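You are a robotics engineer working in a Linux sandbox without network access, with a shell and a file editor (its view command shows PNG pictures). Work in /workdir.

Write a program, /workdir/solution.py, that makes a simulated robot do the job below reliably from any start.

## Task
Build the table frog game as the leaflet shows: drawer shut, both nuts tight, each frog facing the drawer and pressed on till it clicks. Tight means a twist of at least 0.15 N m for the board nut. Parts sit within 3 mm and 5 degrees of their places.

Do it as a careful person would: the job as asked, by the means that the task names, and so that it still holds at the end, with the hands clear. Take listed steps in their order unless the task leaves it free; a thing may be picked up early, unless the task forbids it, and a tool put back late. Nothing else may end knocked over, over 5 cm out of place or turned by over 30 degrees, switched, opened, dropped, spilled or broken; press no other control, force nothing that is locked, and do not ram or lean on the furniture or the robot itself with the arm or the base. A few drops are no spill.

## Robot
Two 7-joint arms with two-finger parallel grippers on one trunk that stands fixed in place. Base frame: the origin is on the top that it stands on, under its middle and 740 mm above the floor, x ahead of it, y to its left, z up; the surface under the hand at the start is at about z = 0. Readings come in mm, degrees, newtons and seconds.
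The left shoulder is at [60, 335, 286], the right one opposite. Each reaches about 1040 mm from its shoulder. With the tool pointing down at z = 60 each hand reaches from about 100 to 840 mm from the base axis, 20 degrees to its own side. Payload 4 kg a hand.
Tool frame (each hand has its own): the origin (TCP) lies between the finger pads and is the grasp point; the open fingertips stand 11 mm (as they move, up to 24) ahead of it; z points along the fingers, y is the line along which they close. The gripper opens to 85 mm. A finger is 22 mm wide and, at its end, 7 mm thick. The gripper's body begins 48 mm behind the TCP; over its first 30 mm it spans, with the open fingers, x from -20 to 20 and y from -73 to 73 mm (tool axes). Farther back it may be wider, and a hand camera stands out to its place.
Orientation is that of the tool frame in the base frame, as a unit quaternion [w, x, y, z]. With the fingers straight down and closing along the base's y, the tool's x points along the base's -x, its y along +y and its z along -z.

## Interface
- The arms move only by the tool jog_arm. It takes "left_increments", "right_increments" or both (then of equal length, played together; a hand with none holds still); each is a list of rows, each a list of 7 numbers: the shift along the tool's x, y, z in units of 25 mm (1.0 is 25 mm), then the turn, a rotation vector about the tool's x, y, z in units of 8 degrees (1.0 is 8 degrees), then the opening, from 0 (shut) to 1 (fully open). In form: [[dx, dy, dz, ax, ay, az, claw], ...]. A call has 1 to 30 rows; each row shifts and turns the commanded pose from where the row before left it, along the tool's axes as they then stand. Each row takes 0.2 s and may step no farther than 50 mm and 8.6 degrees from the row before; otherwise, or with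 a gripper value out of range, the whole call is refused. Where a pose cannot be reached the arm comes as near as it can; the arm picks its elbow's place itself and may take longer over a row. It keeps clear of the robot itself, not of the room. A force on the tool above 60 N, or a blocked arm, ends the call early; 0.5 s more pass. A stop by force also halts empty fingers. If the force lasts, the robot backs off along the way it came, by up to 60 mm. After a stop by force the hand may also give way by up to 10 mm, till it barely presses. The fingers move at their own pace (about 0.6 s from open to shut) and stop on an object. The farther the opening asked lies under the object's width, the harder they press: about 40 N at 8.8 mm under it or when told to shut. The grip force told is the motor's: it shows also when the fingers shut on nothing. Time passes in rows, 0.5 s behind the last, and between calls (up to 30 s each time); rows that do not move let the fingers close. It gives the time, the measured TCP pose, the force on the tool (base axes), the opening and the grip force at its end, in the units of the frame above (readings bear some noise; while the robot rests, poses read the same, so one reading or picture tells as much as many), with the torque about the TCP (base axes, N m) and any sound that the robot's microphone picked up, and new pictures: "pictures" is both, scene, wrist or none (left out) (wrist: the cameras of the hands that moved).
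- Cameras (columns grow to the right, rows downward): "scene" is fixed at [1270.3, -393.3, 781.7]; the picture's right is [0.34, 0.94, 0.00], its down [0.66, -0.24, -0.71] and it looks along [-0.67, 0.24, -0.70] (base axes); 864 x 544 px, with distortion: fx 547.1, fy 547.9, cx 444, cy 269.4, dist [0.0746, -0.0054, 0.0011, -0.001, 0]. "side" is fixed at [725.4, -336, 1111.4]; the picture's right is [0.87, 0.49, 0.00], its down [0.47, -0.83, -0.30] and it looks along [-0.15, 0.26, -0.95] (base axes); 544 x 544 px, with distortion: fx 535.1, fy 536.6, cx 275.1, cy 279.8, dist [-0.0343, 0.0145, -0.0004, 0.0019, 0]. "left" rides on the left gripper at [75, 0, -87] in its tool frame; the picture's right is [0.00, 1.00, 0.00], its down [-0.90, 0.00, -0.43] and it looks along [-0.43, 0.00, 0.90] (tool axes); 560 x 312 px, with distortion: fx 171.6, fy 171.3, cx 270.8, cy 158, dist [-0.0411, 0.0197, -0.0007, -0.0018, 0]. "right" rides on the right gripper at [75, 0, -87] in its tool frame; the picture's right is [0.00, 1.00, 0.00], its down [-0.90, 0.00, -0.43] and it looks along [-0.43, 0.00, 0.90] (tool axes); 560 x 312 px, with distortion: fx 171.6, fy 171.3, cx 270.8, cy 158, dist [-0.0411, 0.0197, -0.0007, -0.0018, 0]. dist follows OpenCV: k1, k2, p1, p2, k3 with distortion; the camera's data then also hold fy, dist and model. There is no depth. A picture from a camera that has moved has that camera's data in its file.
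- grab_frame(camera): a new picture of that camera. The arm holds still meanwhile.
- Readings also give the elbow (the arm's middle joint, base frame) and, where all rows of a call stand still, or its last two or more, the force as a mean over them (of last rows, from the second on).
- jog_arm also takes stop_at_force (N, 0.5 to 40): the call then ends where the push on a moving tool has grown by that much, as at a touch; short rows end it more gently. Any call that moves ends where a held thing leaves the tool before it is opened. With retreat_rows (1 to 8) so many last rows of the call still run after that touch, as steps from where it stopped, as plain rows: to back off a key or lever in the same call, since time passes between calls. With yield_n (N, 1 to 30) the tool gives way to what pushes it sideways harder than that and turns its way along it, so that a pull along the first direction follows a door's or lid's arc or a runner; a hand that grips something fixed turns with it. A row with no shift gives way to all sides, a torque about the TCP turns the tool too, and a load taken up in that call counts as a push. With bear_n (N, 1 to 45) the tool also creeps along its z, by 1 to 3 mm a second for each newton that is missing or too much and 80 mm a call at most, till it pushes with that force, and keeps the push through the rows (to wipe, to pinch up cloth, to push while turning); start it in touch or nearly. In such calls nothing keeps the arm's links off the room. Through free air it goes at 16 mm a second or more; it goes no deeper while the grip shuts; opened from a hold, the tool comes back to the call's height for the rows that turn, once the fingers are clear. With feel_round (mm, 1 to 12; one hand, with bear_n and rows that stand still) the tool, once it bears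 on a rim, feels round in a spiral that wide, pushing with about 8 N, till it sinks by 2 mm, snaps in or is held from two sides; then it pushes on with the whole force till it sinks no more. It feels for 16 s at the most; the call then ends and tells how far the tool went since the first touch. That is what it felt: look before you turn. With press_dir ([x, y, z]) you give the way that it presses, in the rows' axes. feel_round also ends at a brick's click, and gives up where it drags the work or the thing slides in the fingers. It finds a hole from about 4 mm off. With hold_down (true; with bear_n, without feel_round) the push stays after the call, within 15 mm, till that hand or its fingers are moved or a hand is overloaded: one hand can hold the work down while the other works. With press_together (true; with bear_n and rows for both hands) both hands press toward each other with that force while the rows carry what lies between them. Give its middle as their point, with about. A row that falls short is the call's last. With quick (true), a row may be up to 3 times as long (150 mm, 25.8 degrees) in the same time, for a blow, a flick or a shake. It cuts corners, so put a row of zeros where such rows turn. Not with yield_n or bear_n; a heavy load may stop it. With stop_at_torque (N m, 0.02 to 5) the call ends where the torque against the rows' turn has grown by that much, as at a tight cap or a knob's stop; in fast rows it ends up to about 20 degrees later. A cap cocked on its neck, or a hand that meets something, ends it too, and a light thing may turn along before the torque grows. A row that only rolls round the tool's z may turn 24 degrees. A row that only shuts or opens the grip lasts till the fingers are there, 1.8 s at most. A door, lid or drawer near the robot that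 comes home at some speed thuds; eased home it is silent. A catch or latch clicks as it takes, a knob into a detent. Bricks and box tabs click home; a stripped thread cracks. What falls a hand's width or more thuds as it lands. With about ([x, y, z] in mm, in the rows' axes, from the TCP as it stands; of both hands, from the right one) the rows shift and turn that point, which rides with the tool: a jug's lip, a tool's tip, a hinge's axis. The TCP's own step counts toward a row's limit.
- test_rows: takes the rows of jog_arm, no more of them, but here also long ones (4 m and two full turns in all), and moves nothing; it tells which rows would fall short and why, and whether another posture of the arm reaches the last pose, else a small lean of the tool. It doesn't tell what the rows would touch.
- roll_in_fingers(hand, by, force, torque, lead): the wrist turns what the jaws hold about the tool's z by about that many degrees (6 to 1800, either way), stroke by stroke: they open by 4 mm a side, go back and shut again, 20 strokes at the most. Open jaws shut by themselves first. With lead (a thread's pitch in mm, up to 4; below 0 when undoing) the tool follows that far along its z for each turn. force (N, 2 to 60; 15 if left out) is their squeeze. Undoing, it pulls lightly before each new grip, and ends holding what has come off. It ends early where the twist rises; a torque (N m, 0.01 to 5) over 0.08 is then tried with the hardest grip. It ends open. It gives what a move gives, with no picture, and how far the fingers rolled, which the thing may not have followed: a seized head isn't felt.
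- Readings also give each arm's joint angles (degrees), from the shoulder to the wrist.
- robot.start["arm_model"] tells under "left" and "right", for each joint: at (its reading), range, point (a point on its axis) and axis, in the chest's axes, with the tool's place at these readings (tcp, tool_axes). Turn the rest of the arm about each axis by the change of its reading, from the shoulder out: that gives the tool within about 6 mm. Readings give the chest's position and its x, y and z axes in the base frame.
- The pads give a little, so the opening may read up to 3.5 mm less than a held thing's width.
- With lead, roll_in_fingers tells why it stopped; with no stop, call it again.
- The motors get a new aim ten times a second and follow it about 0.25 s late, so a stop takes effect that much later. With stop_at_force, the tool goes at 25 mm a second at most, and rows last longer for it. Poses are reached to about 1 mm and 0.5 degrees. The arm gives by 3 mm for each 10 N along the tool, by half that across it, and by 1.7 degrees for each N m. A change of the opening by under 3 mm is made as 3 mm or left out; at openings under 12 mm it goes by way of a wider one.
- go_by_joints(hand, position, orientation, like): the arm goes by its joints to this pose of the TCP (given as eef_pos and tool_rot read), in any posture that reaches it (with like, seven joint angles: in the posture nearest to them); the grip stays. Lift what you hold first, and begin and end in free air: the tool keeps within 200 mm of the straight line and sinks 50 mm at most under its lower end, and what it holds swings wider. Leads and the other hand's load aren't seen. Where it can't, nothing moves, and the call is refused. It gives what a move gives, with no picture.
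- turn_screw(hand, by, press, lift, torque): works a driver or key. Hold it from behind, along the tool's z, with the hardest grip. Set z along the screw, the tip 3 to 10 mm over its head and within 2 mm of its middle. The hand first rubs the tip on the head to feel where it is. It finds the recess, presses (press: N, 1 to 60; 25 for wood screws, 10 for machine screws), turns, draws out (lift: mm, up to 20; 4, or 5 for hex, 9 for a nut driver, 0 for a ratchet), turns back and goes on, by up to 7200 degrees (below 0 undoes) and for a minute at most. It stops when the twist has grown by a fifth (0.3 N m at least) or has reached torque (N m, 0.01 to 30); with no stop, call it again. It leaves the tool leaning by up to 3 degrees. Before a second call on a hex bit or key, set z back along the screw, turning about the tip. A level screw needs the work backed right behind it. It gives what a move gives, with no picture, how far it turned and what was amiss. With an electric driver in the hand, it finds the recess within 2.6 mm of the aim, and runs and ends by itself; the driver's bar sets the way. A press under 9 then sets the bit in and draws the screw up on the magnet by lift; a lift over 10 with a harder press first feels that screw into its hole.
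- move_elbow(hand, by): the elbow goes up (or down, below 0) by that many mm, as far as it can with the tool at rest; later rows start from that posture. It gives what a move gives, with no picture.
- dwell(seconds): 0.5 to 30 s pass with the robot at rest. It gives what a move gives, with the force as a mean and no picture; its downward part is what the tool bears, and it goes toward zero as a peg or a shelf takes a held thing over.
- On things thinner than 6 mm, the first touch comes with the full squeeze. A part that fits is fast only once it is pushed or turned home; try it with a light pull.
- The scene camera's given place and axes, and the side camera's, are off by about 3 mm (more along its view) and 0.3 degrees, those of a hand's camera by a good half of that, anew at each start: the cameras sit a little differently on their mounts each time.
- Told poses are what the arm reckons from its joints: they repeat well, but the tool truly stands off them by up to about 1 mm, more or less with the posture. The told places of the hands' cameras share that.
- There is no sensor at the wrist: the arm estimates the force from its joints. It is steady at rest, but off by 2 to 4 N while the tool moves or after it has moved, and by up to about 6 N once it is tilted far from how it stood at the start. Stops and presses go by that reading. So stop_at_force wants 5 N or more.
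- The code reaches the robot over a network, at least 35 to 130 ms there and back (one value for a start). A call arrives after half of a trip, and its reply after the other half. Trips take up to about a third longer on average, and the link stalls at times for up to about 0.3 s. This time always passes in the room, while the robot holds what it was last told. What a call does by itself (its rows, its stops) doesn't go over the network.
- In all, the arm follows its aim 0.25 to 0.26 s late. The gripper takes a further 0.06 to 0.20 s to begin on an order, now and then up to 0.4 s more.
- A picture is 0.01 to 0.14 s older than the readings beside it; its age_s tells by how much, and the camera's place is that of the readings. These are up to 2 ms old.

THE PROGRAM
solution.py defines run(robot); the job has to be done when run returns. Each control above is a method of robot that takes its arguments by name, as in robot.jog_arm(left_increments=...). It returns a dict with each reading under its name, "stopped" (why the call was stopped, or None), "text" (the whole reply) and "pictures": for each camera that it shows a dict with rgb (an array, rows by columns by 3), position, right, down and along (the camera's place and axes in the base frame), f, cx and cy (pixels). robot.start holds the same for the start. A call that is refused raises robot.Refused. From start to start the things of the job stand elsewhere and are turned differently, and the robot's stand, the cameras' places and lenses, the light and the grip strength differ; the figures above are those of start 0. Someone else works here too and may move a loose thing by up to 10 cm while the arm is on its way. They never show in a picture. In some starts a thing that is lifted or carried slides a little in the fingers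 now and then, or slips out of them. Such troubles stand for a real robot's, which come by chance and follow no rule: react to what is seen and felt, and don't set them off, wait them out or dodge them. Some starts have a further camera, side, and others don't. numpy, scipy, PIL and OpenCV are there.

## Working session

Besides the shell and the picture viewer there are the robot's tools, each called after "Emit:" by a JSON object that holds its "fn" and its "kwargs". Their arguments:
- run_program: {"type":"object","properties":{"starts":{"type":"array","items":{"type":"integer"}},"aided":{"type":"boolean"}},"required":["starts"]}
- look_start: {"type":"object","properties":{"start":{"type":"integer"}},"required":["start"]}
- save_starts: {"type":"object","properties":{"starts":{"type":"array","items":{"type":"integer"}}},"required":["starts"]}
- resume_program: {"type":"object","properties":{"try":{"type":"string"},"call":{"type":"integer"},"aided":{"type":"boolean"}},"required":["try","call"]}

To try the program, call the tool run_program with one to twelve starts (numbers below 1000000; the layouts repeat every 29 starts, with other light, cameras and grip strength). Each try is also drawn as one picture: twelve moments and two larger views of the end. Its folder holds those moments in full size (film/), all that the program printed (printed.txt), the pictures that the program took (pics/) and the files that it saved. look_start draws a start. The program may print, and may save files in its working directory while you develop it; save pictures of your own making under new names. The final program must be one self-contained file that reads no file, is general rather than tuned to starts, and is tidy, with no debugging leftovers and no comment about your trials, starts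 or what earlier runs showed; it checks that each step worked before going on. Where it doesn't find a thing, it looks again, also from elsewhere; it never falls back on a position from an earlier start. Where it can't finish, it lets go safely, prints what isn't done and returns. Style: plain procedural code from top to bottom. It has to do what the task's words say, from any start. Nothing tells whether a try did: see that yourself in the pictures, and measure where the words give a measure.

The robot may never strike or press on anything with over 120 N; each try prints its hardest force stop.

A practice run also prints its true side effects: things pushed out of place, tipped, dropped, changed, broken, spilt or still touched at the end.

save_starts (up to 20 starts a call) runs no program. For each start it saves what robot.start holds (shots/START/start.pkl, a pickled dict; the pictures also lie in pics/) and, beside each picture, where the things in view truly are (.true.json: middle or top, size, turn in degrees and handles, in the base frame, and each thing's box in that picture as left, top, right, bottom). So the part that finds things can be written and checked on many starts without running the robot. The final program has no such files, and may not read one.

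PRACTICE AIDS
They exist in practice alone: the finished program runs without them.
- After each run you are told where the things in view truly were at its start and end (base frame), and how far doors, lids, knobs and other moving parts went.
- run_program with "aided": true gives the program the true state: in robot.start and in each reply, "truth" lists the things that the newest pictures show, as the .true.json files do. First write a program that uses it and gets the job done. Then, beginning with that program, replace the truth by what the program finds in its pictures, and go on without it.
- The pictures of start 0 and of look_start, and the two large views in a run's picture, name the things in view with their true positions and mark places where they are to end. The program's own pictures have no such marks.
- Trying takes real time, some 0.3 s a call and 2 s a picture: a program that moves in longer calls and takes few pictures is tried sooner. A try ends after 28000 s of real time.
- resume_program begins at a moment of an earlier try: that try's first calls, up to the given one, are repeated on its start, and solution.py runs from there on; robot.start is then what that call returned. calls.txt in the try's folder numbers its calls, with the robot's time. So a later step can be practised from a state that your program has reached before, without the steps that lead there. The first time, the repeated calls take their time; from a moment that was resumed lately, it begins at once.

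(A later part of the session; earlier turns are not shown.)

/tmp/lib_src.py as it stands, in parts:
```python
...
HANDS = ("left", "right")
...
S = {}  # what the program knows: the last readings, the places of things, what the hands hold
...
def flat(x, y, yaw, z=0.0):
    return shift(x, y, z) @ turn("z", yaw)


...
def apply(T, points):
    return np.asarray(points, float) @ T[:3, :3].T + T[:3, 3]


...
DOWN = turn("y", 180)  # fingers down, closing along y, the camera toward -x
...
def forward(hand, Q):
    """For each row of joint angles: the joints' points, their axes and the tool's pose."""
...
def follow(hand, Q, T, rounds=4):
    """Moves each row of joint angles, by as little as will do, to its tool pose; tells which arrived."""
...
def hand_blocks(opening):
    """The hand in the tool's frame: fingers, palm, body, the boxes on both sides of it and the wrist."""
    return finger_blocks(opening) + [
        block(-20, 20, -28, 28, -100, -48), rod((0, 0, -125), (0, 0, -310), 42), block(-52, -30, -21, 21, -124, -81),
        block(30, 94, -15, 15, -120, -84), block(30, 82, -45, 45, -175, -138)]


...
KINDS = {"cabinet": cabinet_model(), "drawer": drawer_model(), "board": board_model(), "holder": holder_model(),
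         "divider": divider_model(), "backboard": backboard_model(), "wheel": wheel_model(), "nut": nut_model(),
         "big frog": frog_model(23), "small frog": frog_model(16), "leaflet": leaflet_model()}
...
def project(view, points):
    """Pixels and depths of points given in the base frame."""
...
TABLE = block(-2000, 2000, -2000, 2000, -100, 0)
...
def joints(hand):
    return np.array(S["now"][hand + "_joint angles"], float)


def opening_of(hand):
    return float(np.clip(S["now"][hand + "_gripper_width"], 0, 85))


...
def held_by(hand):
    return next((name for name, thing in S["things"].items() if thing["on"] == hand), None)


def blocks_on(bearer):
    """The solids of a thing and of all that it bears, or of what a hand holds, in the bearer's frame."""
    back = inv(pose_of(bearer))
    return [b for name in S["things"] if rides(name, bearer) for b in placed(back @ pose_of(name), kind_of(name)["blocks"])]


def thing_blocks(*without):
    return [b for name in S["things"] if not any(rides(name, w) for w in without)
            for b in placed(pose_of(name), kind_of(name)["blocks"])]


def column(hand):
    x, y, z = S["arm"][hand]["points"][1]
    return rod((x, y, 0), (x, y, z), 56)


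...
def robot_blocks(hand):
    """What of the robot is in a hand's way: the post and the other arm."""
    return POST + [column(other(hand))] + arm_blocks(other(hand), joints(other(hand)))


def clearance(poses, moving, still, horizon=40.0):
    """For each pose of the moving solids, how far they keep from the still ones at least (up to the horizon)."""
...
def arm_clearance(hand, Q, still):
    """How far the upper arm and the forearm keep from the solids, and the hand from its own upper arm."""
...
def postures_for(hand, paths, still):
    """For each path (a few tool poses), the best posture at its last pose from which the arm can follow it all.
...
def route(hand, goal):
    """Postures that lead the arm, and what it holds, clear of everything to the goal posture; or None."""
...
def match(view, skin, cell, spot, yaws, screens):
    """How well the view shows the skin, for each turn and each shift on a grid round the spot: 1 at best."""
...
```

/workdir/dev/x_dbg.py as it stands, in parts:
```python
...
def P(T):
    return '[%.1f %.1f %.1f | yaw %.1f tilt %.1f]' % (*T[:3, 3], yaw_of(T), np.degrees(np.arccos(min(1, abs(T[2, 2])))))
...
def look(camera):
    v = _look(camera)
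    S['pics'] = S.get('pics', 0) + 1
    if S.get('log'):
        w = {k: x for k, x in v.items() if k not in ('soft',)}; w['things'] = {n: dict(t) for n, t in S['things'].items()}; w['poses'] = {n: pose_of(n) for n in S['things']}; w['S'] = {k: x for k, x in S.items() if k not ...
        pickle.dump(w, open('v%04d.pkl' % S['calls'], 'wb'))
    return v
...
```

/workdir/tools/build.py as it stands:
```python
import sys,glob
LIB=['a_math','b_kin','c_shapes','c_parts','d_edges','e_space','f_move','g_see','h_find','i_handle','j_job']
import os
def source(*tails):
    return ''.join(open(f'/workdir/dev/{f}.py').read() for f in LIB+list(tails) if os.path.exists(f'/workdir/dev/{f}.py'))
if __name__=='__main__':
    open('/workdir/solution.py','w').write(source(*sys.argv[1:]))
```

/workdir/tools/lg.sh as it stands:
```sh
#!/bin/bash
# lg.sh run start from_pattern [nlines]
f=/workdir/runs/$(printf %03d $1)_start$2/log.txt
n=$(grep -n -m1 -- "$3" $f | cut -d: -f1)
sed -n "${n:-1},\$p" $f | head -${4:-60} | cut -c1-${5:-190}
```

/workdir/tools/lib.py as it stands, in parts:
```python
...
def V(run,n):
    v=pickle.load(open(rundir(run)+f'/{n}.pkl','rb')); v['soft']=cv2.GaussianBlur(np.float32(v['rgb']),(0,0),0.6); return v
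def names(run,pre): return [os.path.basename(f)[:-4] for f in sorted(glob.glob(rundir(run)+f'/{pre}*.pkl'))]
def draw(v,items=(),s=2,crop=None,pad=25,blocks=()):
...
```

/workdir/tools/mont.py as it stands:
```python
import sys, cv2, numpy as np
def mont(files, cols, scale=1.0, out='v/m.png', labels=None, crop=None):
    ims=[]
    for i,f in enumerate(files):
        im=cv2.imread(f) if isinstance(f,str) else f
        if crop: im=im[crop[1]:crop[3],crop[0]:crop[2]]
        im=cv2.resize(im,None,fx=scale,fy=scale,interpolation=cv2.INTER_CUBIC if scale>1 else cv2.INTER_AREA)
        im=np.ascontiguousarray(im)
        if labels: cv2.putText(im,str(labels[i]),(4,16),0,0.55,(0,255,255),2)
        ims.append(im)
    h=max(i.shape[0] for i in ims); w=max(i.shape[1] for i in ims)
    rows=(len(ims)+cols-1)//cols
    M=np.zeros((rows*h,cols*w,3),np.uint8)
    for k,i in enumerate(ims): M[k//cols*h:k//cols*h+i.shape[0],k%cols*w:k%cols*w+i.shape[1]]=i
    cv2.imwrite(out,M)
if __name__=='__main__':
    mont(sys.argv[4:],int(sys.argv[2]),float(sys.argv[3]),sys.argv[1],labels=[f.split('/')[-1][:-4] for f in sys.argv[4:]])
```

```bash
cd /workdir && tools/lg.sh 20 7 "checkpoint divider 2" 45 ; echo; tools/lg.sh 20 6 "checkpoint survey" 50
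```

```text
 453.1 c218 == checkpoint divider 2 cpu 50 pics 64
 453.1 c218 fetch board 64 44 ['22', '23', '25']
 453.1 c218 pick board ('board', 'right', 8) 22 [181.1 -34.3 -0.1 | yaw 11.6 tilt 0.1] [186.1 -58.3 34.3 | yaw 101.7 tilt 15.0]
 459.2 c222   locate board 0.90 [-0.66 -1.66 -0.35 | 0.04 -0.07 -0.15]
 465.1 c226   grasp [0.64 -0.46 -0.33 | -0.05 0.13 -0.20] opening 52.1 of 52 42.9
 468.0 c229   held board 0.86 [0.19 -0.88 0.10 | -0.12 -0.03 -0.23]
 470.6 c231   held board 0.87 [0.12 -0.84 0.07 | -0.14 -0.04 -0.08]
 470.6 c231   locate cabinet 0.71 [-0.63 1.49 0.69 | 0.18 -0.05 -7.73]
 470.6 c231   aim [2.49 -2.45 49.80 | -0.53 -0.05 7.37]
 473.5 c233   held board 0.87 [0.19 -0.29 0.20 | -0.29 -0.12 -0.17]
 473.5 c233   locate cabinet 0.76 [0.05 -0.11 0.00 | 0.01 -0.00 -0.06]
 473.5 c233   aim [-0.64 1.64 0.23 | 0.15 0.15 0.40]
 476.0 c235   slid [0.83 -0.68 -0.35 | -0.28 -0.14 -0.13] [1.1, -0.8, 2.9]
 476.0 c236   held board 0.94 [0.18 -0.64 0.18 | -0.10 -0.07 -0.19]
 476.0 c236   inserted [0.28 -0.79 -0.29 | -0.09 -0.09 -0.15] [1.1, -0.8, 2.9]
 478.9 c239   locate cabinet 0.88 [0.94 -0.43 -0.17 | -0.13 -0.04 0.04]
 478.9 c239   locate board 0.96 [0.03 -0.48 -0.32 | 0.09 0.01 -0.11]
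 478.9 c239   left board [0.03 -0.48 -0.32 | 0.09 0.01 -0.11]
 478.9 c239 == checkpoint board cpu 51 pics 70
 478.9 c239 fetch nut 1 24 12 ['49', '49', '49']
 478.9 c239 pick nut 1 ('nut 1', 'left', 4) 49 [165.1 -205.7 -0.2 | yaw 0.0 tilt 0.0] [165.1 -205.7 25.9 | yaw -120.0 tilt 0.0]
 490.6 c244   locate nut 1 0.95 [-0.26 -0.09 0.03 | -0.00 0.00 0.00]
 496.2 c248   grasp [0.01 -0.02 -0.85 | 0.14 0.21 -0.41] opening 24.3 of 25.5 43.3
 499.1 c251   held nut 1 0.96 [-0.03 -0.02 -0.68 | -0.58 0.27 -0.00]
 500.9 c253   held nut 1 0.85 [-0.07 -0.01 -0.73 | -0.65 0.34 -0.00]
 500.9 c253   locate cabinet 0.65 [-0.82 0.60 -0.10 | 0.05 -0.03 0.45]
 500.9 c253   aim [-0.13 -0.08 50.63 | -0.66 0.16 -0.32]
 503.7 c255   held nut 1 0.93 [-0.04 0.05 -0.60 | -0.31 0.15 -0.00]
 503.7 c255   locate cabinet 0.52 [-0.23 1.03 0.08 | 0.04 -0.07 -0.23]
 503.7 c255   aim [-0.49 -0.91 0.02 | 0.20 0.19 -0.19]
 506.1 c257   nut down [0.13 0.64 0.52 | 0.25 0.09 -0.19] [0.8, -0.1, 2.5]
 506.1 c258     <roll_in_fingers> {'hand': 'left', 'by': 1800, 'force': 20, 'torque': 0.25, 'lead': 1} fingers rolled: 870.0 / strokes: 6
 567.9 c258   rolled [1.73 -0.17 2.22 | 0.02 0.52 -150.61]
 567.9 c259     <roll_in_fingers> {'hand': 'left', 'by': 1800, 'force': 20, 'torque': 0.25, 'lead': 1} fingers rolled: 900.0 / strokes: 6
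 639.4 c259   rolled [1.40 2.15 2.91 | -0.32 0.52 -151.26]
 640.9 c261   locate cabinet 0.82 [-0.76 -0.65 0.63 | -0.10 0.15 0.36]
 640.9 c261   locate nut 1 0.74 [-0.70 -0.65 -0.30 | 0.02 0.00 0.00]
 640.9 c261   left nut 1 [1.70 3.06 2.62 | -0.31 0.49 -151.26]
 659.9 c267     <roll_in_fingers> {'hand': 'right', 'by': 1800, 'force': 20, 'torque': 0.25, 'lead': 1} fingers rolled: 880.0 / strokes: 6
 723.0 c267   rolled [2.86 -0.20 2.31 | 0.31 -0.22 48.28]
 723.0 c268     <roll_in_fingers> {'hand': 'right', 'by': 1800, 'force': 20, 'torque': 0.25, 'lead': 1} fingers rolled: 900.0 / strokes: 6
 794.7 c268   rolled [2.77 -2.38 1.92 | -0.32 -0.09 48.05]
 796.3 c270   locate cabinet 0.74 [0.74 -1.72 -0.56 | 0.08 -0.01 -0.34]
 796.3 c270   locate nut 1 0.89 [0.20 2.04 -0.50 | -0.09 0.05 0.00]
 796.3 c270   left nut 1 [1.40 -0.87 1.41 | -0.42 -0.08 48.05]

 182.8 c59 == checkpoint survey cpu 20 pics 26
 182.8 c59 workplace [425.0 -100.0 0.0 | yaw 165.0 tilt 0.0] move [] 38
 182.8 c59 fetch cabinet 18 18 ['16', '18', '23']
 182.8 c59 pick cabinet ('cabinet', 'right', 0) 16 [452.4 -27.7 0.6 | yaw 83.2 tilt 0.1] [389.8 -20.2 75.8 | yaw -96.8 tilt 0.1]
 200.0 c63   locate cabinet 0.88 [-0.20 -0.81 -0.46 | 0.10 -0.06 0.10]
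 205.2 c67   grasp [0.27 -0.22 0.17 | -0.11 -0.32 0.22] opening 24.0 of 24 38.2
 208.6 c70   held cabinet 0.85 [0.10 1.56 -0.04 | 1.66 0.29 -0.17]
 215.3 c73   held cabinet 0.83 [-0.03 2.27 0.51 | 2.10 0.46 -0.42]
 217.2 c75     <jog_arm> {'stop_at_force': 7} stopped in row 6 (right hand): touch
 219.1 c75   set down cabinet [0.20 0.51 3.62 | 0.09 -0.04 -0.13] [-0.2, 0.9, -12.0]
 221.7 c78   locate cabinet 0.91 [-0.64 -1.47 0.14 | 0.13 -0.08 0.30]
 221.7 c78 workplace [425.7 -99.2 0.0 | yaw 165.2 tilt 0.0] stay [] 13
 221.7 c78 fetch drawer 24 9 ['63', '63', '66']
 221.7 c78 pick drawer ('drawer', 'left', 0) 63 [14.6 -180.1 -0.4 | yaw -89.7 tilt 0.0] [-29.2 -154.3 40.4 | yaw 90.3 tilt 0.0]
 240.3 c84   locate drawer 0.91 [0.36 -1.25 1.10 | 0.02 0.01 -0.06]
 245.3 c88   grasp [-0.34 -0.37 -0.37 | 0.35 -0.18 0.16] opening 29.2 of 28.7 37.5
 245.3 c89     <jog_arm> {} stopped in row 5 (left hand): the held thing left the tool; the commanded pose is now the measured one
 246.7 c89 TROUBLE drawer the drawer slipped out of the fingers
 260.8 c95   locate drawer 0.94 [-1.72 3.31 -23.32 | 0.43 0.09 -0.43]
 260.8 c95 workplace [425.7 -99.2 0.0 | yaw 165.2 tilt 0.0] stay [] 13
 260.8 c95 fetch drawer 24 9 ['63', '64', '68']
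 260.8 c95 pick drawer ('drawer', 'left', 56) 63 [15.9 -178.8 0.2 | yaw -90.3 tilt 0.0] [-27.8 -204.6 41.1 | yaw 89.7 tilt 0.0]
 274.2 c98   locate drawer 0.98 [0.46 0.20 0.39 | 0.04 0.01 0.04]
 279.4 c102   grasp [-0.55 -0.67 -0.81 | 0.39 -0.18 -0.23] opening 28.8 of 28.7 37.5
 282.4 c105   held drawer 0.91 [-0.45 0.50 0.06 | 0.39 0.13 -0.31]
 282.4 c105 TROUBLE drawer no free way for the left arm
 282.4 c105 workplace [425.7 -99.2 0.0 | yaw 165.2 tilt 0.0] stay [] 13
 282.4 c105 fetch drawer 24 1 ['25']
 282.4 c105 TROUBLE drawer no free way for the left arm
 282.4 c105 workplace [425.7 -99.2 0.0 | yaw 165.2 tilt 0.0] stay [] 13
 282.4 c105 fetch drawer 24 1 ['25']
 282.4 c105 TROUBLE drawer no free way for the left arm
 282.4 c105 workplace [425.7 -99.2 0.0 | yaw 165.2 tilt 0.0] stay [] 13
 282.4 c105 fetch drawer 24 1 ['25']
 282.4 c105 TROUBLE drawer no free way for the left arm
```

```bash
cd /workdir && grep -h "nut down\|roll\|left nut" runs/020_start{0,2,3,4,9,20}/log.txt | sed "s/<roll_in_fingers> {'hand': //; s/'by': 1800, 'force': 20, 'torque': 0.25, 'lead': 1}//" | cut -c1-250 | head -80
```

```text
 625.1 c267   nut down [-0.16 0.13 6.72 | -0.29 0.11 -0.11] [0.9, 0.5, 1.5]
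 625.1 c268     'right',  fingers rolled: 840.0 / strokes: 6
 686.3 c268   rolled [0.13 0.36 4.03 | 0.04 -0.32 -120.62]
 686.3 c269     'right',  fingers rolled: 900.0 / strokes: 6
 757.3 c269   rolled [0.31 0.10 2.12 | -0.27 0.55 -121.42]
 759.0 c271   left nut 1 [0.71 -0.09 1.98 | -0.18 0.49 -121.42]
 767.1 c275     'right',  fingers rolled: 433.0 / strokes: 5 / stopped: the twist at the wrist rose to the torque asked for
 817.5 c275   rolled [0.05 -0.18 0.48 | 0.11 0.69 -36.67]
 819.1 c277   left nut 1 [0.32 -0.33 0.02 | 0.12 0.09 0.00]
 853.4 c296   nut down [-0.18 -0.07 5.79 | 0.25 -0.03 0.04] [-0.4, -2.0, 1.6]
 853.4 c297     'left',  fingers rolled: 990.0 / strokes: 6
 918.1 c297   rolled [0.71 0.24 2.58 | -0.91 -0.87 89.72]
 918.1 c298     'left',  fingers rolled: 900.0 / strokes: 6
 988.2 c298   rolled [1.35 0.45 0.17 | -1.26 -0.05 89.32]
 990.0 c300   left nut 2 [0.97 -0.28 0.10 | -1.34 -0.15 89.32]
1008.3 c305     'right',  fingers rolled: 283.0 / strokes: 4 / stopped: the twist at the wrist rose to the torque asked for
1036.6 c305   rolled [1.72 0.80 -0.30 | -0.09 -1.53 -18.61]
1038.2 c307   left nut 2 [0.27 0.03 -0.01 | 0.03 0.06 0.00]
 609.4 c284   nut down [-0.34 -0.98 9.52 | -0.15 -0.01 -0.40] [-0.8, 0.1, 0.5]
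 609.4 c285     'left',  fingers rolled: 870.0 / strokes: 6
 671.0 c285   rolled [-1.58 -0.40 6.32 | 1.82 2.18 -150.63]
 671.0 c286     'left',  fingers rolled: 900.0 / strokes: 6
 744.3 c286   rolled [-1.55 -0.67 3.92 | 1.55 2.03 -150.88]
 746.0 c288   left nut 1 [-0.63 0.41 3.67 | 1.56 1.60 -150.89]
 765.9 c294     'right',  fingers rolled: 542.0 / strokes: 5 / stopped: the twist at the wrist rose to the torque asked for
 810.5 c294   rolled [-0.33 -0.22 2.16 | 1.71 -1.60 75.01]
 812.1 c296   left nut 1 [-0.71 0.05 0.09 | -0.09 -0.06 0.00]
 860.7 c331   nut down [0.35 0.41 7.76 | -0.05 -0.11 0.19] [-0.1, -1.7, 1.8]
 860.7 c332     'right',  fingers rolled: 920.0 / strokes: 6
 923.6 c332   rolled [1.48 -1.33 3.55 | 2.81 -0.45 159.77]
 923.6 c333     'right',  fingers rolled: 900.0 / strokes: 6
 994.6 c333   rolled [1.88 -1.75 1.55 | 2.31 -1.10 158.86]
 996.2 c335   left nut 2 [-1.61 0.46 1.70 | 2.36 -0.74 158.86]
1004.8 c339     'right',  fingers rolled: 385.0 / strokes: 4 / stopped: the twist at the wrist rose to the torque asked for
1046.4 c339   rolled [-1.14 2.01 1.29 | 1.94 -1.14 175.43]
1048.0 c341   left nut 2 [-0.23 0.26 0.07 | -0.12 -0.02 -0.00]
 473.2 c239   nut down [-1.02 -0.17 6.32 | 0.15 0.06 -0.03] [-1.0, -0.4, 4.1]
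 473.2 c240     'left',  fingers rolled: 930.0 / strokes: 6
 535.9 c240   rolled [-1.49 0.40 3.52 | 1.08 1.78 150.43]
 535.9 c241     'left',  fingers rolled: 900.0 / strokes: 6
 607.5 c241   rolled [-0.70 0.04 -0.27 | 1.56 1.16 150.02]
 609.1 c243   left nut 1 [-0.70 0.24 -0.25 | 1.44 0.94 150.02]
 617.6 c247     'left',  fingers rolled: 348.0 / strokes: 5 / stopped: the twist at the wrist rose to the torque asked for
 657.5 c247   rolled [-1.24 -0.26 -1.15 | -1.33 0.47 -149.91]
 659.3 c249   left nut 1 [-0.64 -0.04 0.14 | 0.04 -0.02 -0.00]
 689.9 c267   nut down [-0.17 0.72 6.82 | -0.06 0.08 -0.19] [1.9, 0.9, 0.2]
 689.9 c268     'right',  fingers rolled: 900.0 / strokes: 6
 751.0 c268   rolled [-0.38 -0.52 7.02 | 0.62 3.61 179.78]
 751.0 c269     'right',  fingers rolled: 900.0 / strokes: 6
 823.1 c269   rolled [-0.14 -0.27 7.12 | 1.88 3.42 179.44]
 824.6 c271   left nut 2 [-0.57 -2.65 6.65 | 1.84 2.72 179.45]
 833.0 c275     'right',  fingers rolled: 355.0 / strokes: 3 / stopped: the grip shut on nothing
 876.8 c275   rolled [-1.01 -1.98 10.96 | -2.28 -1.56 -135.23]
 878.4 c277   left nut 2 [2.14 0.90 10.69 | -2.41 -1.25 -135.23]
 885.2 c281     'right',  fingers rolled: 0.0 / strokes: 0 / stopped: the jaws are shut, and hold nothing
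 887.6 c281   rolled [2.17 1.04 10.89 | -2.28 -1.17 -135.24]
 889.2 c283   left nut 2 [4.74 2.01 10.94 | -2.33 -0.90 -135.24]
 894.3 c286     'right',  fingers rolled: 0.0 / strokes: 0 / stopped: the jaws are shut, and hold nothing
 896.6 c286   rolled [4.74 2.01 10.94 | -2.33 -0.90 -135.24]
 898.2 c288   left nut 2 [4.92 1.48 10.92 | -2.27 -1.08 -135.24]
 904.1 c292     'right',  fingers rolled: 0.0 / strokes: 0 / stopped: the jaws are shut, and hold nothing
 906.4 c292   rolled [4.75 1.58 11.12 | -2.47 -1.02 -135.81]
 908.0 c294   left nut 2 [4.85 1.45 11.08 | -2.42 -1.29 -135.80]
 466.1 c232   nut down [0.06 -0.20 6.44 | -0.03 0.12 0.15] [0.5, 0.0, -0.1]
 466.1 c233     'right',  fingers rolled: 980.0 / strokes: 6
 530.0 c233   rolled [-0.24 -1.68 4.13 | 0.94 0.45 100.03]
 530.0 c234     'right',  fingers rolled: 900.0 / strokes: 6
 601.5 c234   rolled [-0.32 -1.64 2.23 | 1.86 0.23 99.57]
 603.1 c236   left nut 1 [-1.02 -0.10 2.09 | 2.15 0.70 99.58]
 614.7 c240     'right',  fingers rolled: 305.0 / strokes: 4 / stopped: the twist at the wrist rose to the torque asked for
 645.3 c240   rolled [-1.17 1.01 2.60 | 1.10 1.26 18.03]
 646.9 c242   left nut 1 [0.16 -0.15 -0.08 | -0.19 0.02 0.00]
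 668.9 c259   nut down [0.11 0.29 5.16 | 0.12 0.00 -0.40] [-0.1, -1.0, -0.1]
 668.9 c260     'right',  fingers rolled: 790.0 / strokes: 5
 727.8 c260   rolled [0.28 0.39 2.36 | 0.24 0.05 -70.39]
 727.8 c261     'right',  fingers rolled: 900.0 / strokes: 6
 799.3 c261   rolled [-0.08 -0.31 0.67 | -0.40 -0.88 -70.28]
 800.8 c263   left nut 2 [0.44 -0.05 0.74 | -0.62 -0.73 -70.28]
 808.5 c267     'right',  fingers rolled: 498.0 / strokes: 5 / stopped: the twist at the wrist rose to the torque asked for
 860.9 c267   rolled [-0.25 -0.06 -1.85 | -0.92 0.04 18.66]
```

```bash
cd /workdir && cat tools/vw.py; grep -n "cabinet\|TROUBLE\|<\|checkpoint" runs/020_start7/log.txt | sed -n 1,200p | awk -F: '$1>20' | cut -c1-150 | sed -n '8,50p'
```

```text
# usage: vw.py run_start cols scale names(comma|all|none) call call ...   (crop with name list if 'c' prefix)
exec(open('/workdir/tools/lib.py').read())
run,cols,sc,which=sys.argv[1],int(sys.argv[2]),float(sys.argv[3]),sys.argv[4]
crop=which.startswith('@'); which=which.lstrip('@')
ims=[]; have=[int(n[1:]) for n in names(run,'v0')+names(run,'v1')]
calls=[]
for a in sys.argv[5:]:
    if '-' in a: lo,hi=map(int,a.split('-')); calls+=[c for c in have if lo<=c<=hi]
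    else: calls.append(max(c for c in have if c<=int(a)))
for c in calls:
    v=V(run,'v%04d'%c); ns=list(v['poses']) if which=='all' else [] if which=='none' else which.split(',')
    items=[(KINDS[v['things'][n]['kind']],v['poses'][n],[b for m in v['poses'] if m!=n for b in placed(v['poses'][m],KINDS[v['things'][m]['kind']]['blocks'])]) for n in ns]
    ims.append(draw(v,items,s=sc,crop='auto' if crop else None))
mont(ims,cols,1,'/workdir/v/m.png',labels=calls)
48: 301.9 c122   locate cabinet 0.93 [0.69 -1.07 -0.92 | 0.14 0.03 -0.36]
65: 354.9 c154   locate cabinet 0.97 [0.78 -0.07 0.76 | -0.14 -0.05 -0.17]
68: 357.8 c156   locate cabinet 1.00 [-0.08 -0.47 -0.07 | 0.03 -0.04 0.10]
71: 358.7 c158   locate cabinet 0.96 [0.42 -0.43 0.00 | -0.03 0.03 0.06]
74: 360.1 c160   locate cabinet 0.97 [-0.27 0.07 0.05 | -0.00 0.02 -0.14]
79: 369.5 c166   locate cabinet 0.89 [-0.90 1.98 -1.06 | -0.01 -0.03 -0.55]
82: 379.2 c170     <jog_arm> {'stop_at_force': 8} stopped in row 13 (right hand): touch
84: 393.2 c176   locate cabinet 0.92 [1.12 1.20 0.10 | 0.12 0.03 -0.12]
86: 393.2 c176 == checkpoint drawer cpu 47 pics 52
94: 413.5 c189   locate cabinet 0.92 [-1.27 -1.19 0.60 | -0.05 0.04 0.41]
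98: 416.2 c191   locate cabinet 0.91 [0.05 -0.18 -0.18 | -0.03 -0.02 0.01]
104: 422.1 c197   locate cabinet 0.83 [0.52 0.28 -0.38 | -0.01 0.02 0.07]
108: 422.1 c197 == checkpoint divider 1 cpu 49 pics 58
116: 444.6 c210   locate cabinet 0.94 [-0.41 -0.18 0.31 | -0.05 -0.03 -0.02]
120: 447.2 c212   locate cabinet 0.92 [0.31 -0.02 0.00 | -0.06 0.06 -0.04]
126: 453.1 c218   locate cabinet 0.89 [-0.02 -0.09 0.11 | 0.01 -0.01 -0.01]
130: 453.1 c218 == checkpoint divider 2 cpu 50 pics 64
137: 470.6 c231   locate cabinet 0.71 [-0.63 1.49 0.69 | 0.18 -0.05 -7.73]
140: 473.5 c233   locate cabinet 0.76 [0.05 -0.11 0.00 | 0.01 -0.00 -0.06]
145: 478.9 c239   locate cabinet 0.88 [0.94 -0.43 -0.17 | -0.13 -0.04 0.04]
148: 478.9 c239 == checkpoint board cpu 51 pics 70
155: 500.9 c253   locate cabinet 0.65 [-0.82 0.60 -0.10 | 0.05 -0.03 0.45]
158: 503.7 c255   locate cabinet 0.52 [-0.23 1.03 0.08 | 0.04 -0.07 -0.23]
161: 506.1 c258     <roll_in_fingers> {'hand': 'left', 'by': 1800, 'force': 20, 'torque': 0.25, 'lead': 1} fingers rolled: 870.0 / strokes: 6
163: 567.9 c259     <roll_in_fingers> {'hand': 'left', 'by': 1800, 'force': 20, 'torque': 0.25, 'lead': 1} fingers rolled: 900.0 / strokes: 6
165: 640.9 c261   locate cabinet 0.82 [-0.76 -0.65 0.63 | -0.10 0.15 0.36]
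168: 659.9 c267     <roll_in_fingers> {'hand': 'right', 'by': 1800, 'force': 20, 'torque': 0.25, 'lead': 1} fingers rolled: 880.0 / strokes: 6
170: 723.0 c268     <roll_in_fingers> {'hand': 'right', 'by': 1800, 'force': 20, 'torque': 0.25, 'lead': 1} fingers rolled: 900.0 / strokes: 6
172: 796.3 c270   locate cabinet 0.74 [0.74 -1.72 -0.56 | 0.08 -0.01 -0.34]
175: 806.7 c275     <roll_in_fingers> {'hand': 'right', 'by': 1800, 'force': 20, 'torque': 0.25, 'lead': 1} fingers rolled: 810.0 / strokes: 6
177: 869.0 c276     <roll_in_fingers> {'hand': 'right', 'by': 1800, 'force': 20, 'torque': 0.25, 'lead': 1} fingers rolled: 900.0 / strokes: 6
179: 942.7 c278   locate cabinet 0.65 [-0.29 -0.28 0.40 | 0.01 0.00 0.34]
182: 953.1 c283     <roll_in_fingers> {'hand': 'right', 'by': 1800, 'force': 20, 'torque': 0.25, 'lead': 1} fingers rolled: 810.0 / strokes: 6
184:1015.1 c284     <roll_in_fingers> {'hand': 'right', 'by': 1800, 'force': 20, 'torque': 0.25, 'lead': 1} fingers rolled: 900.0 / strokes: 6
186:1088.3 c286   locate cabinet 0.69 [-0.24 -0.04 -0.22 | 0.01 0.00 -0.04]
189:1107.9 c292     <roll_in_fingers> {'hand': 'left', 'by': 1800, 'force': 20, 'torque': 0.25, 'lead': 1} fingers rolled: 940.0 / strokes: 6
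191:1171.6 c293     <roll_in_fingers> {'hand': 'left', 'by': 1800, 'force': 20, 'torque': 0.25, 'lead': 1} fingers rolled: 900.0 / strokes: 6
193:1245.0 c295   locate cabinet 0.73 [-0.59 1.68 0.22 | -0.04 -0.06 0.36]
```

```bash
cd /workdir && python3 tools/vw.py 20_7 2 1.5 cabinet 218 231 233 239
```

```text
(no output)
```

View /workdir/v/m.png

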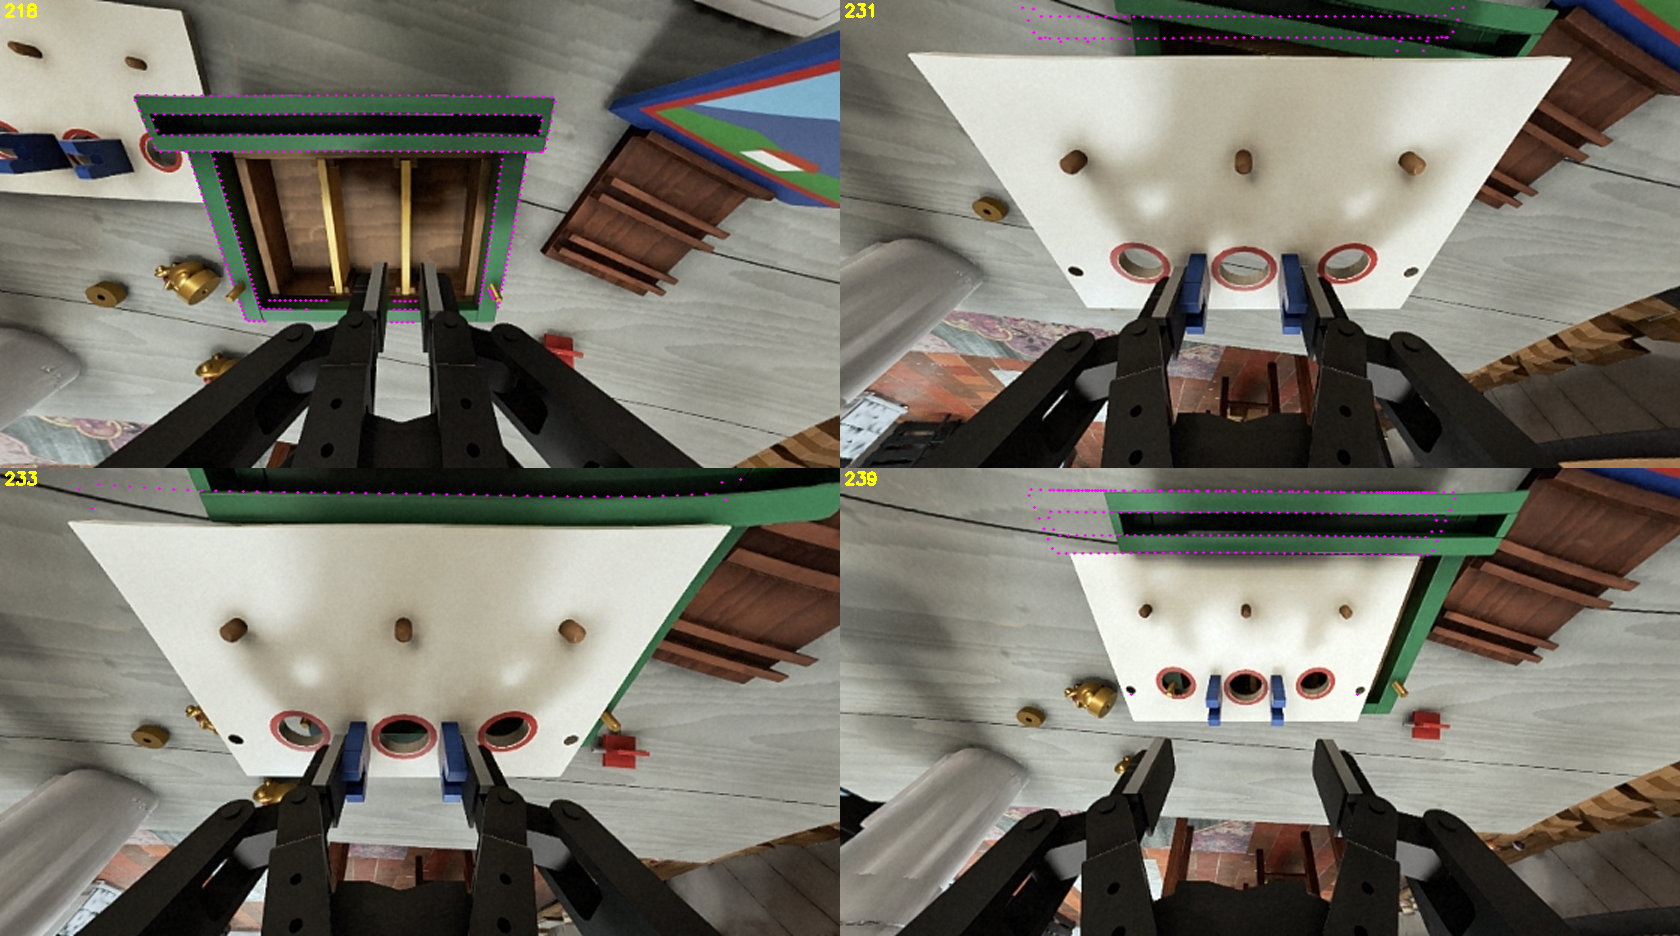

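```bash
cd /workdir && cat /tmp/t21.py | head -20; tail -3 runs/020_start6/calls.txt | cut -c1-300; ls runs/020_start6 | grep -v "^v0"; tools/lg.sh 20 9 "checkpoint survey" 40 170
```

```text
exec(open('/workdir/tools/lib.py').read())
def restore(run,c):
    v=V(run,'v%04d'%c); S.update(v['S']); S['now']={'t':0}
    for h in HANDS: S['now'].update({h+'_eef_pos':np.zeros(3),h+'_tool_rot':[1,0,0,0],h+'_gripper_width':S['things'][held_by(h)]['grip']['width'] if held_by(h) else 85})
    h=v['camera']; T=v['tool']; x,y,z,w=Rotation.from_matrix(T[:3,:3]).as_quat(); S['now'][h+'_tool_rot']=[w,x,y,z]; S['now'][h+'_eef_pos']=T[:3,3]-S['bias'][h]; S['log']=False
    return v
if __name__=='__main__':
  for run,cs in (('16_20',(131,134,136,140,155)),('18_20',(133,135,137,155)),('17_20',(157,159,173,179)),('14_20',(76,95,103))):
    for c in cs:
        v=restore(run,c); h=v['camera']; n=held_by(h); S['things'][n]['pose']=inv(S['things'][n]['grip']['pose']); print(run,c); see_held(v,h); see_held(v,h)
107 302.0 s grab_frame
108 302.1 s grab_frame
109 302.2 s grab_frame
calls.txt
ck_survey.pkl
film
film.png
log.txt
pics
printed.txt
solution.py
truth_end.pkl
 203.5 c64 == checkpoint survey cpu 27 pics 28
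 203.5 c64 workplace [275.0 -50.0 0.0 | yaw -60.0 tilt 0.0] move [] 40
 203.5 c64 fetch cabinet 20 15 ['29', '32', '34']
 203.5 c64 pick cabinet ('cabinet', 'right', 6) 29 [189.0 -88.5 -0.6 | yaw 96.4 tilt 0.1] [125.8 -91.6 74.0 | yaw 96.4 tilt 15.0]
 219.7 c68   locate cabinet 0.92 [0.48 -0.29 -0.32 | 0.16 0.00 -0.26]
 225.0 c72   grasp [-0.37 -0.03 0.53 | 0.17 0.51 -0.03] opening 24.1 of 24 37.5
 227.9 c75   held cabinet 0.79 [-0.65 0.13 -0.40 | 0.89 0.45 -0.28]
 235.5 c78   held cabinet 0.77 [-0.75 -0.49 -0.46 | 0.52 0.61 -0.16]
 239.0 c80   set down cabinet [-0.50 -0.33 -0.35 | -0.14 0.08 -0.18] [0.3, 1.5, -9.3]
 241.7 c83   locate cabinet 0.82 [-0.54 0.42 -0.82 | 0.01 0.00 -0.02]
 241.7 c83 workplace [274.6 -49.1 0.0 | yaw -60.2 tilt 0.0] stay [] 15
 241.7 c83 fetch drawer 12 2 ['117', '142']
 241.7 c83 pick drawer ('drawer', 'right', 57) 117 [337.9 -510.9 -0.4 | yaw 145.2 tilt 0.0] [345.6 -463.1 39.5 | yaw -34.8 tilt 20.0]
 250.2 c86   locate drawer 0.95 [-1.34 0.55 -0.34 | -0.07 0.10 -0.07]
 255.6 c90   grasp [-0.39 0.30 0.52 | 0.26 -0.45 0.37] opening 29.2 of 28.7 37.2
 258.6 c93   held drawer 0.94 [-0.89 0.46 0.86 | -0.04 0.40 0.20]
 266.7 c97   held drawer 0.89 [-0.99 0.45 0.84 | -0.07 0.51 0.30]
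 266.7 c97   locate cabinet 0.96 [-0.43 -0.97 0.41 | -0.04 0.02 -0.17]
 266.7 c97   aim [-0.74 1.50 54.27 | -0.21 0.39 0.26]
 269.6 c99   held drawer 0.89 [-0.89 0.53 0.94 | 0.04 0.43 0.22]
 269.6 c99   locate cabinet 0.97 [-0.03 0.40 0.05 | -0.08 0.01 0.12]
 269.6 c99   aim [-0.76 -1.10 0.02 | 0.19 -0.10 0.21]
 270.5 c101   held drawer 0.91 [-0.93 0.52 0.91 | 0.03 0.45 0.27]
 270.5 c101   locate cabinet 0.96 [0.07 0.08 0.07 | 0.06 0.01 0.03]
 270.5 c101   aim [0.06 -9.71 13.87 | 0.14 -0.08 0.12]
 272.0 c103   held drawer 0.84 [-0.87 0.40 0.84 | -0.18 0.40 0.24]
 272.0 c103   locate cabinet 0.91 [-0.16 -0.07 -0.03 | -0.03 0.03 0.14]
 272.0 c103   aim [-0.17 0.72 -0.50 | 0.02 0.08 -0.45]
 278.3 c105   slid [0.48 2.33 -0.09 | -0.16 0.13 -0.33] [-0.7, 0.1, -1.6]
 278.3 c106   held drawer 0.88 [-0.97 0.40 0.71 | -0.19 0.22 0.16]
 278.3 c106   inserted [0.31 1.96 -0.08 | -0.18 -0.05 -0.41] [-0.7, 0.1, -1.6]
 281.5 c109   locate cabinet 0.61 [1.10 0.88 -0.82 | -0.06 -0.11 -0.51]
 281.5 c109   locate drawer 0.93 [-0.02 0.07 0.05 | 0.03 0.01 0.07]
 281.5 c109   left drawer [-0.02 -34.93 0.05 | 0.03 0.01 0.07]
 300.0 c115   pushed [0.80 4.02 0.33 | 0.03 0.06 0.13] [-0.8, -2.5, -0.3]
 319.0 c123   locate cabinet 0.83 [0.01 5.89 0.77 | 0.10 0.17 -1.09]
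 319.0 c123   locate drawer 0.88 [0.54 -1.02 0.15 | 0.34 0.11 -0.07]
 319.0 c123 == checkpoint drawer cpu 36 pics 42
 319.0 c123 fetch divider 1 42 13 ['44', '51', '57']
 319.0 c123 pick divider 1 ('divider 1', 'left', 1) 44 [207.8 -295.4 8.9 | yaw -81.3 tilt 0.1] [207.7 -295.4 47.3 | yaw -81.3 tilt 0.1]
```

```bash
cd /workdir && python3 - <<'E'
import re
p='dev/x_dbg.py'; s=open(p).read()
s=s.replace("w['S'] = {k: x for k, x in S.items() if k not in ('robot', 'now', 'ground')}","w['S'] = {k: x for k, x in S.items() if k not in ('robot', 'now', 'ground')}; w['now'] = {k: x for k, x in S['now'].items() if k not in ('pictures', 'truth', 'arm_model')}")
open(p,'w').write(s)
s=open('tools/lib.py').read()
s+='''
def restore(run,c):
    have=[int(n[1:]) for n in names(run,'v0')+names(run,'v1')]; c=max(h for h in have if h<=c)
    v=V(run,'v%04d'%c); S.update(v['S']); S['ground']=TABLE; S['log']=False
    if 'now' in v: S['now']=v['now']; return v
    S['now']={'t':0}
    for h in HANDS:
        side=1 if h=='left' else -1; T=v['tool'] if h==v['camera'] else flat(300, 450 * side, 180 + 30 * side, 430) @ DOWN
        x,y,z,w=Rotation.from_matrix(T[:3,:3]).as_quat()
        S['now'].update({h+'_eef_pos':T[:3,3]-S['bias'][h],h+'_tool_rot':[w,x,y,z],h+'_gripper_width':S['things'][held_by(h)]['grip']['width'] if held_by(h) else 85, h+'_joint angles':np.zeros(7)})
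        if held_by(h): q=follow(h,S['things'][held_by(h)]['grip']['take'],T,10)[0][0]
        else: q=postures_for(h,[[T]],[TABLE])[0][0]
        S['now'][h+'_joint angles']=q
    return v
'''
open('tools/lib.py','w').write(s)
E
cat > /tmp/r1.py <<'E'
exec(open('/workdir/tools/lib.py').read())
for run,c in (('20_6',105),('20_2',393),('20_20',350)):
    v=restore(run,c); h=v['camera']; n=held_by(h); g=S['things'][n]['grip']
    print(run,n,joints(h),g['put'])
    still = thing_blocks(h) + robot_blocks(h) + [S["ground"]]; moving = hand_blocks(opening_of(h)) + blocks_on(h)
    Q=np.linspace(joints(h),g['put'],12); T=forward(h,Q)[2]
    print(clearance(T,moving,still+[column(h)]),arm_clearance(h,Q,still),T[:,2,2],sep='\n'); print(P(T[0]),P(T[-1]))
    t=time.time(); print(route(h,g['put']),time.time()-t)
E
python3 /tmp/r1.py
```

```text
20_6 drawer [ 77.58  49.02 -40.57  81.14  33.6   62.03 145.89] [ 28.18  31.66  -1.15 100.99   0.62  47.39 -14.74]
[ 20.69  19.17 -16.72 -48.28 -62.16 -63.06 -63.02 -64.2  -63.16 -10.75   2.58  22.96]
[26.76  9.62 20.38 40.   40.   40.   40.   40.   40.   40.   40.   40.  ]
[-1. -1. -1. -1. -1. -1. -1. -1. -1. -1. -1. -1.]
[-28.2 -205.2 112.1 | yaw 90.0 tilt 0.2] [454.2 109.4 121.5 | yaw -14.8 tilt 0.2]
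None 2.2679409980773926
20_2 small frog 2 [99.92 49.13  0.11 75.1   0.75 78.95  2.89] [ 67.69  30.45   0.38 115.09   9.97  55.59  15.47]
[26.22 15.42 15.76 26.8  19.4   5.8   7.46 18.03 33.51 40.   40.   40.  ]
[10.28 -0.44 -0.04 11.04 30.03 40.   40.   40.   40.   40.   40.   40.  ]
[-0.92 -0.92 -0.92 -0.92 -0.92 -0.92 -0.92 -0.92 -0.92 -0.92 -0.92 -0.93]
[-15.2 -120.1 99.9 | yaw -103.1 tilt 23.2] [208.9 85.8 102.9 | yaw -90.0 tilt 22.3]
None 1.023442268371582
20_20 small frog 2 [ 13.29  54.22   0.94  82.71 -19.77  85.41 -17.73] [  87.27   48.39    2.82  115.94 -136.2   -66.12   14.77]
[ 40.   -22.67 -36.58 -32.32 -20.73 -29.28 -36.63 -39.88 -39.36 -32.44 -19.32  31.59]
[40. 40. 40. 40. 40. 40. 40. 40. 40. 40. 40. 40.]
[-0.7  -0.78 -0.82 -0.85 -0.86 -0.87 -0.88 -0.88 -0.86 -0.81 -0.7  -0.54]
[389.3 149.9 84.3 | yaw 14.5 tilt 45.3] [280.7 109.6 93.7 | yaw 43.4 tilt 57.0]
None 3.5430610179901123
```

```bash
cd /workdir && grep -B5 -A4 "left the tool" runs/020_start2/log.txt | cut -c1-170; echo; cat > tools/slides.py <<'E'
import re,sys,glob,numpy as np
for f in sorted(glob.glob('/workdir/runs/%03d_start*/log.txt'%int(sys.argv[1]))):
    prev=None; out=[]; picks=0
    for l in open(f):
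        m=re.match(r'\s*([\d.]+) c(\d+)\s+(.*)',l)
        if not m: continue
        t,c,r=float(m[1]),m[2],m[3]
        if r.startswith('grasp'): t0=t; prev=np.zeros(6); picks+=1
        if r.startswith('held'):
            k=re.match(r'held (.*) ([\d.]+) \[(.*)\]',r); v=np.array(k[3].replace('|','').split(),float)
            if prev is not None and (np.abs(v-prev)[:3].max()>2 or abs(v-prev)[4]>3): out.append('%s +%.0fs c%s %s'%(k[1],t-t0,c,np.round(v-prev,1)[[0,2,4]]))
            prev=v
        if 'slipped' in r: out.append('DROP %s +%.0fs c%s'%(r[8:20],t-t0,c))
        if "isn't where" in r or 'has moved' in r: out.append('MOVED %s c%s'%(r[8:],c))
    print(f.split('/')[-2],picks,'picks;','; '.join(out))
E
python3 tools/slides.py 20
```

```text
 267.5 c92 fetch cabinet 20 20 ['21', '22', '24']
 267.5 c92 pick cabinet ('cabinet', 'left', 5) 21 [473.1 34.3 1.2 | yaw 179.7 tilt 0.1] [472.7 -28.5 76.4 | yaw 179.7 tilt 0.1]
 280.4 c96   locate cabinet 0.87 [-0.07 -0.43 0.23 | -0.25 -0.05 -0.05]
 285.9 c100   grasp [0.49 -0.67 -0.59 | 0.14 -0.02 -0.14] opening 24.1 of 24 35.8
 289.2 c103   held cabinet 0.79 [-0.33 0.40 -0.77 | 0.62 -0.13 0.19]
 289.2 c104     <go_by_joints> {'hand': 'left'} stopped (left hand): the held thing left the tool; the commanded pose is now the measured one
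 298.2 c104 TROUBLE drawer the cabinet slipped out of the fingers
 310.8 c110   locate cabinet 0.84 [-5.58 2.74 -75.46 | 0.42 -0.03 -4.18]
 310.8 c110 workplace [400.0 0.0 0.0 | yaw 0.0 tilt 0.0] move [] 25
 310.8 c110 fetch cabinet 20 20 ['17', '20', '22']
--
 519.5 c230 == checkpoint divider 2 cpu 46 pics 68
 519.5 c230 fetch board 66 52 ['14', '21', '22']
 519.5 c230 pick board ('board', 'right', 7) 14 [211.6 22.7 0.2 | yaw 89.1 tilt 0.0] [239.1 22.3 35.0 | yaw 179.1 tilt 0.0]
 527.1 c234   locate board 0.91 [-3.59 2.48 1.22 | 0.02 -0.04 0.21]
 532.9 c238   grasp [-0.48 0.02 0.73 | -0.19 0.09 0.13] opening 51.8 of 52 35.8
 534.5 c240     <jog_arm> {} stopped in row 4 (right hand): the held thing left the tool; the commanded pose is now the measured one
 535.9 c240 TROUBLE board the board slipped out of the fingers
 546.8 c245   locate board 0.68 [0.31 -5.36 -65.56 | -0.15 0.33 -0.15]
 546.8 c245 fetch board 66 52 ['18', '21', '22']
 546.8 c245 pick board ('board', 'right', 0) 18 [214.3 19.8 0.6 | yaw 89.0 tilt 0.0] [241.8 19.3 35.4 | yaw -1.0 tilt 0.0]

020_start0 10 picks; drawer +23s c137 [-0.2 -2.5  0.2]; divider 1 +14s c199 [ 0.9 -3.5 -2.2]
020_start2 14 picks; small frog 1 +3s c84 [ 2.  -0.2  1. ]; DROP drawer the c +12s c104; drawer +3s c139 [ 0.9 -2.3 -2.3]; drawer +12s c163 [ 1.5 -2.4 -3.4]; divider 1 +10s c198 [-1.4 -6.8  2.4]; DROP board the bo +3s c240
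020_start20 12 picks; divider 1 +29s c149 [ 0.1 -4.5 -1.4]; small frog 2 +10s c335 [-4.6  2.6  0.4]
020_start3 9 picks; divider 2 +11s c192 [ 0.6 -3.6 -1.9]
020_start4 12 picks; drawer +12s c125 [-1.6 -3.5  4.1]; divider 1 +9s c161 [ 0.9 -3.1 -1.3]; divider 2 +12s c185 [ 0.7 -3.3 -1.8]; nut 1 +3s c226 [ 0.  -3.4 -0.1]; DROP small frog 1 +5s c300; small frog 1 +3s c330 [-3.   0.7  0.1]; small frog 1 +3s c350 [-0.1 -6.  -0. ]; small frog 1 +13s c355 [-0.1  3.1  0. ]; small frog 1 +20s c359 [ 0.2 -3.  -0. ]
020_start6 3 picks; DROP drawer the d +1s c89
020_start7 9 picks; 
020_start9 6 picks; 
```

```bash
cd /workdir && python3 - <<'E'
exec(open('/workdir/tools/lib.py').read())
ims=[]; lab=[]
for c in (311,315,318,323,330,338,343,350):
    v=restore('20_4',c); n='small frog 1'; T=v['poses'][n]
    if c<=318: T=V('20_4','v0323')['poses'][n]
    uv=project(v,apply(T,KINDS['small frog']['middle'])[None])[0][0]
    for items in ([],[(KINDS['small frog'],T)]):
        ims.append(draw(v,items,s=3,crop=[uv[0]-33,uv[1]-33,uv[0]+33,uv[1]+33])); lab.append(c)
mont(ims,8,1,'/workdir/v/m.png',labels=lab)
E
```

```text
(no output)
```

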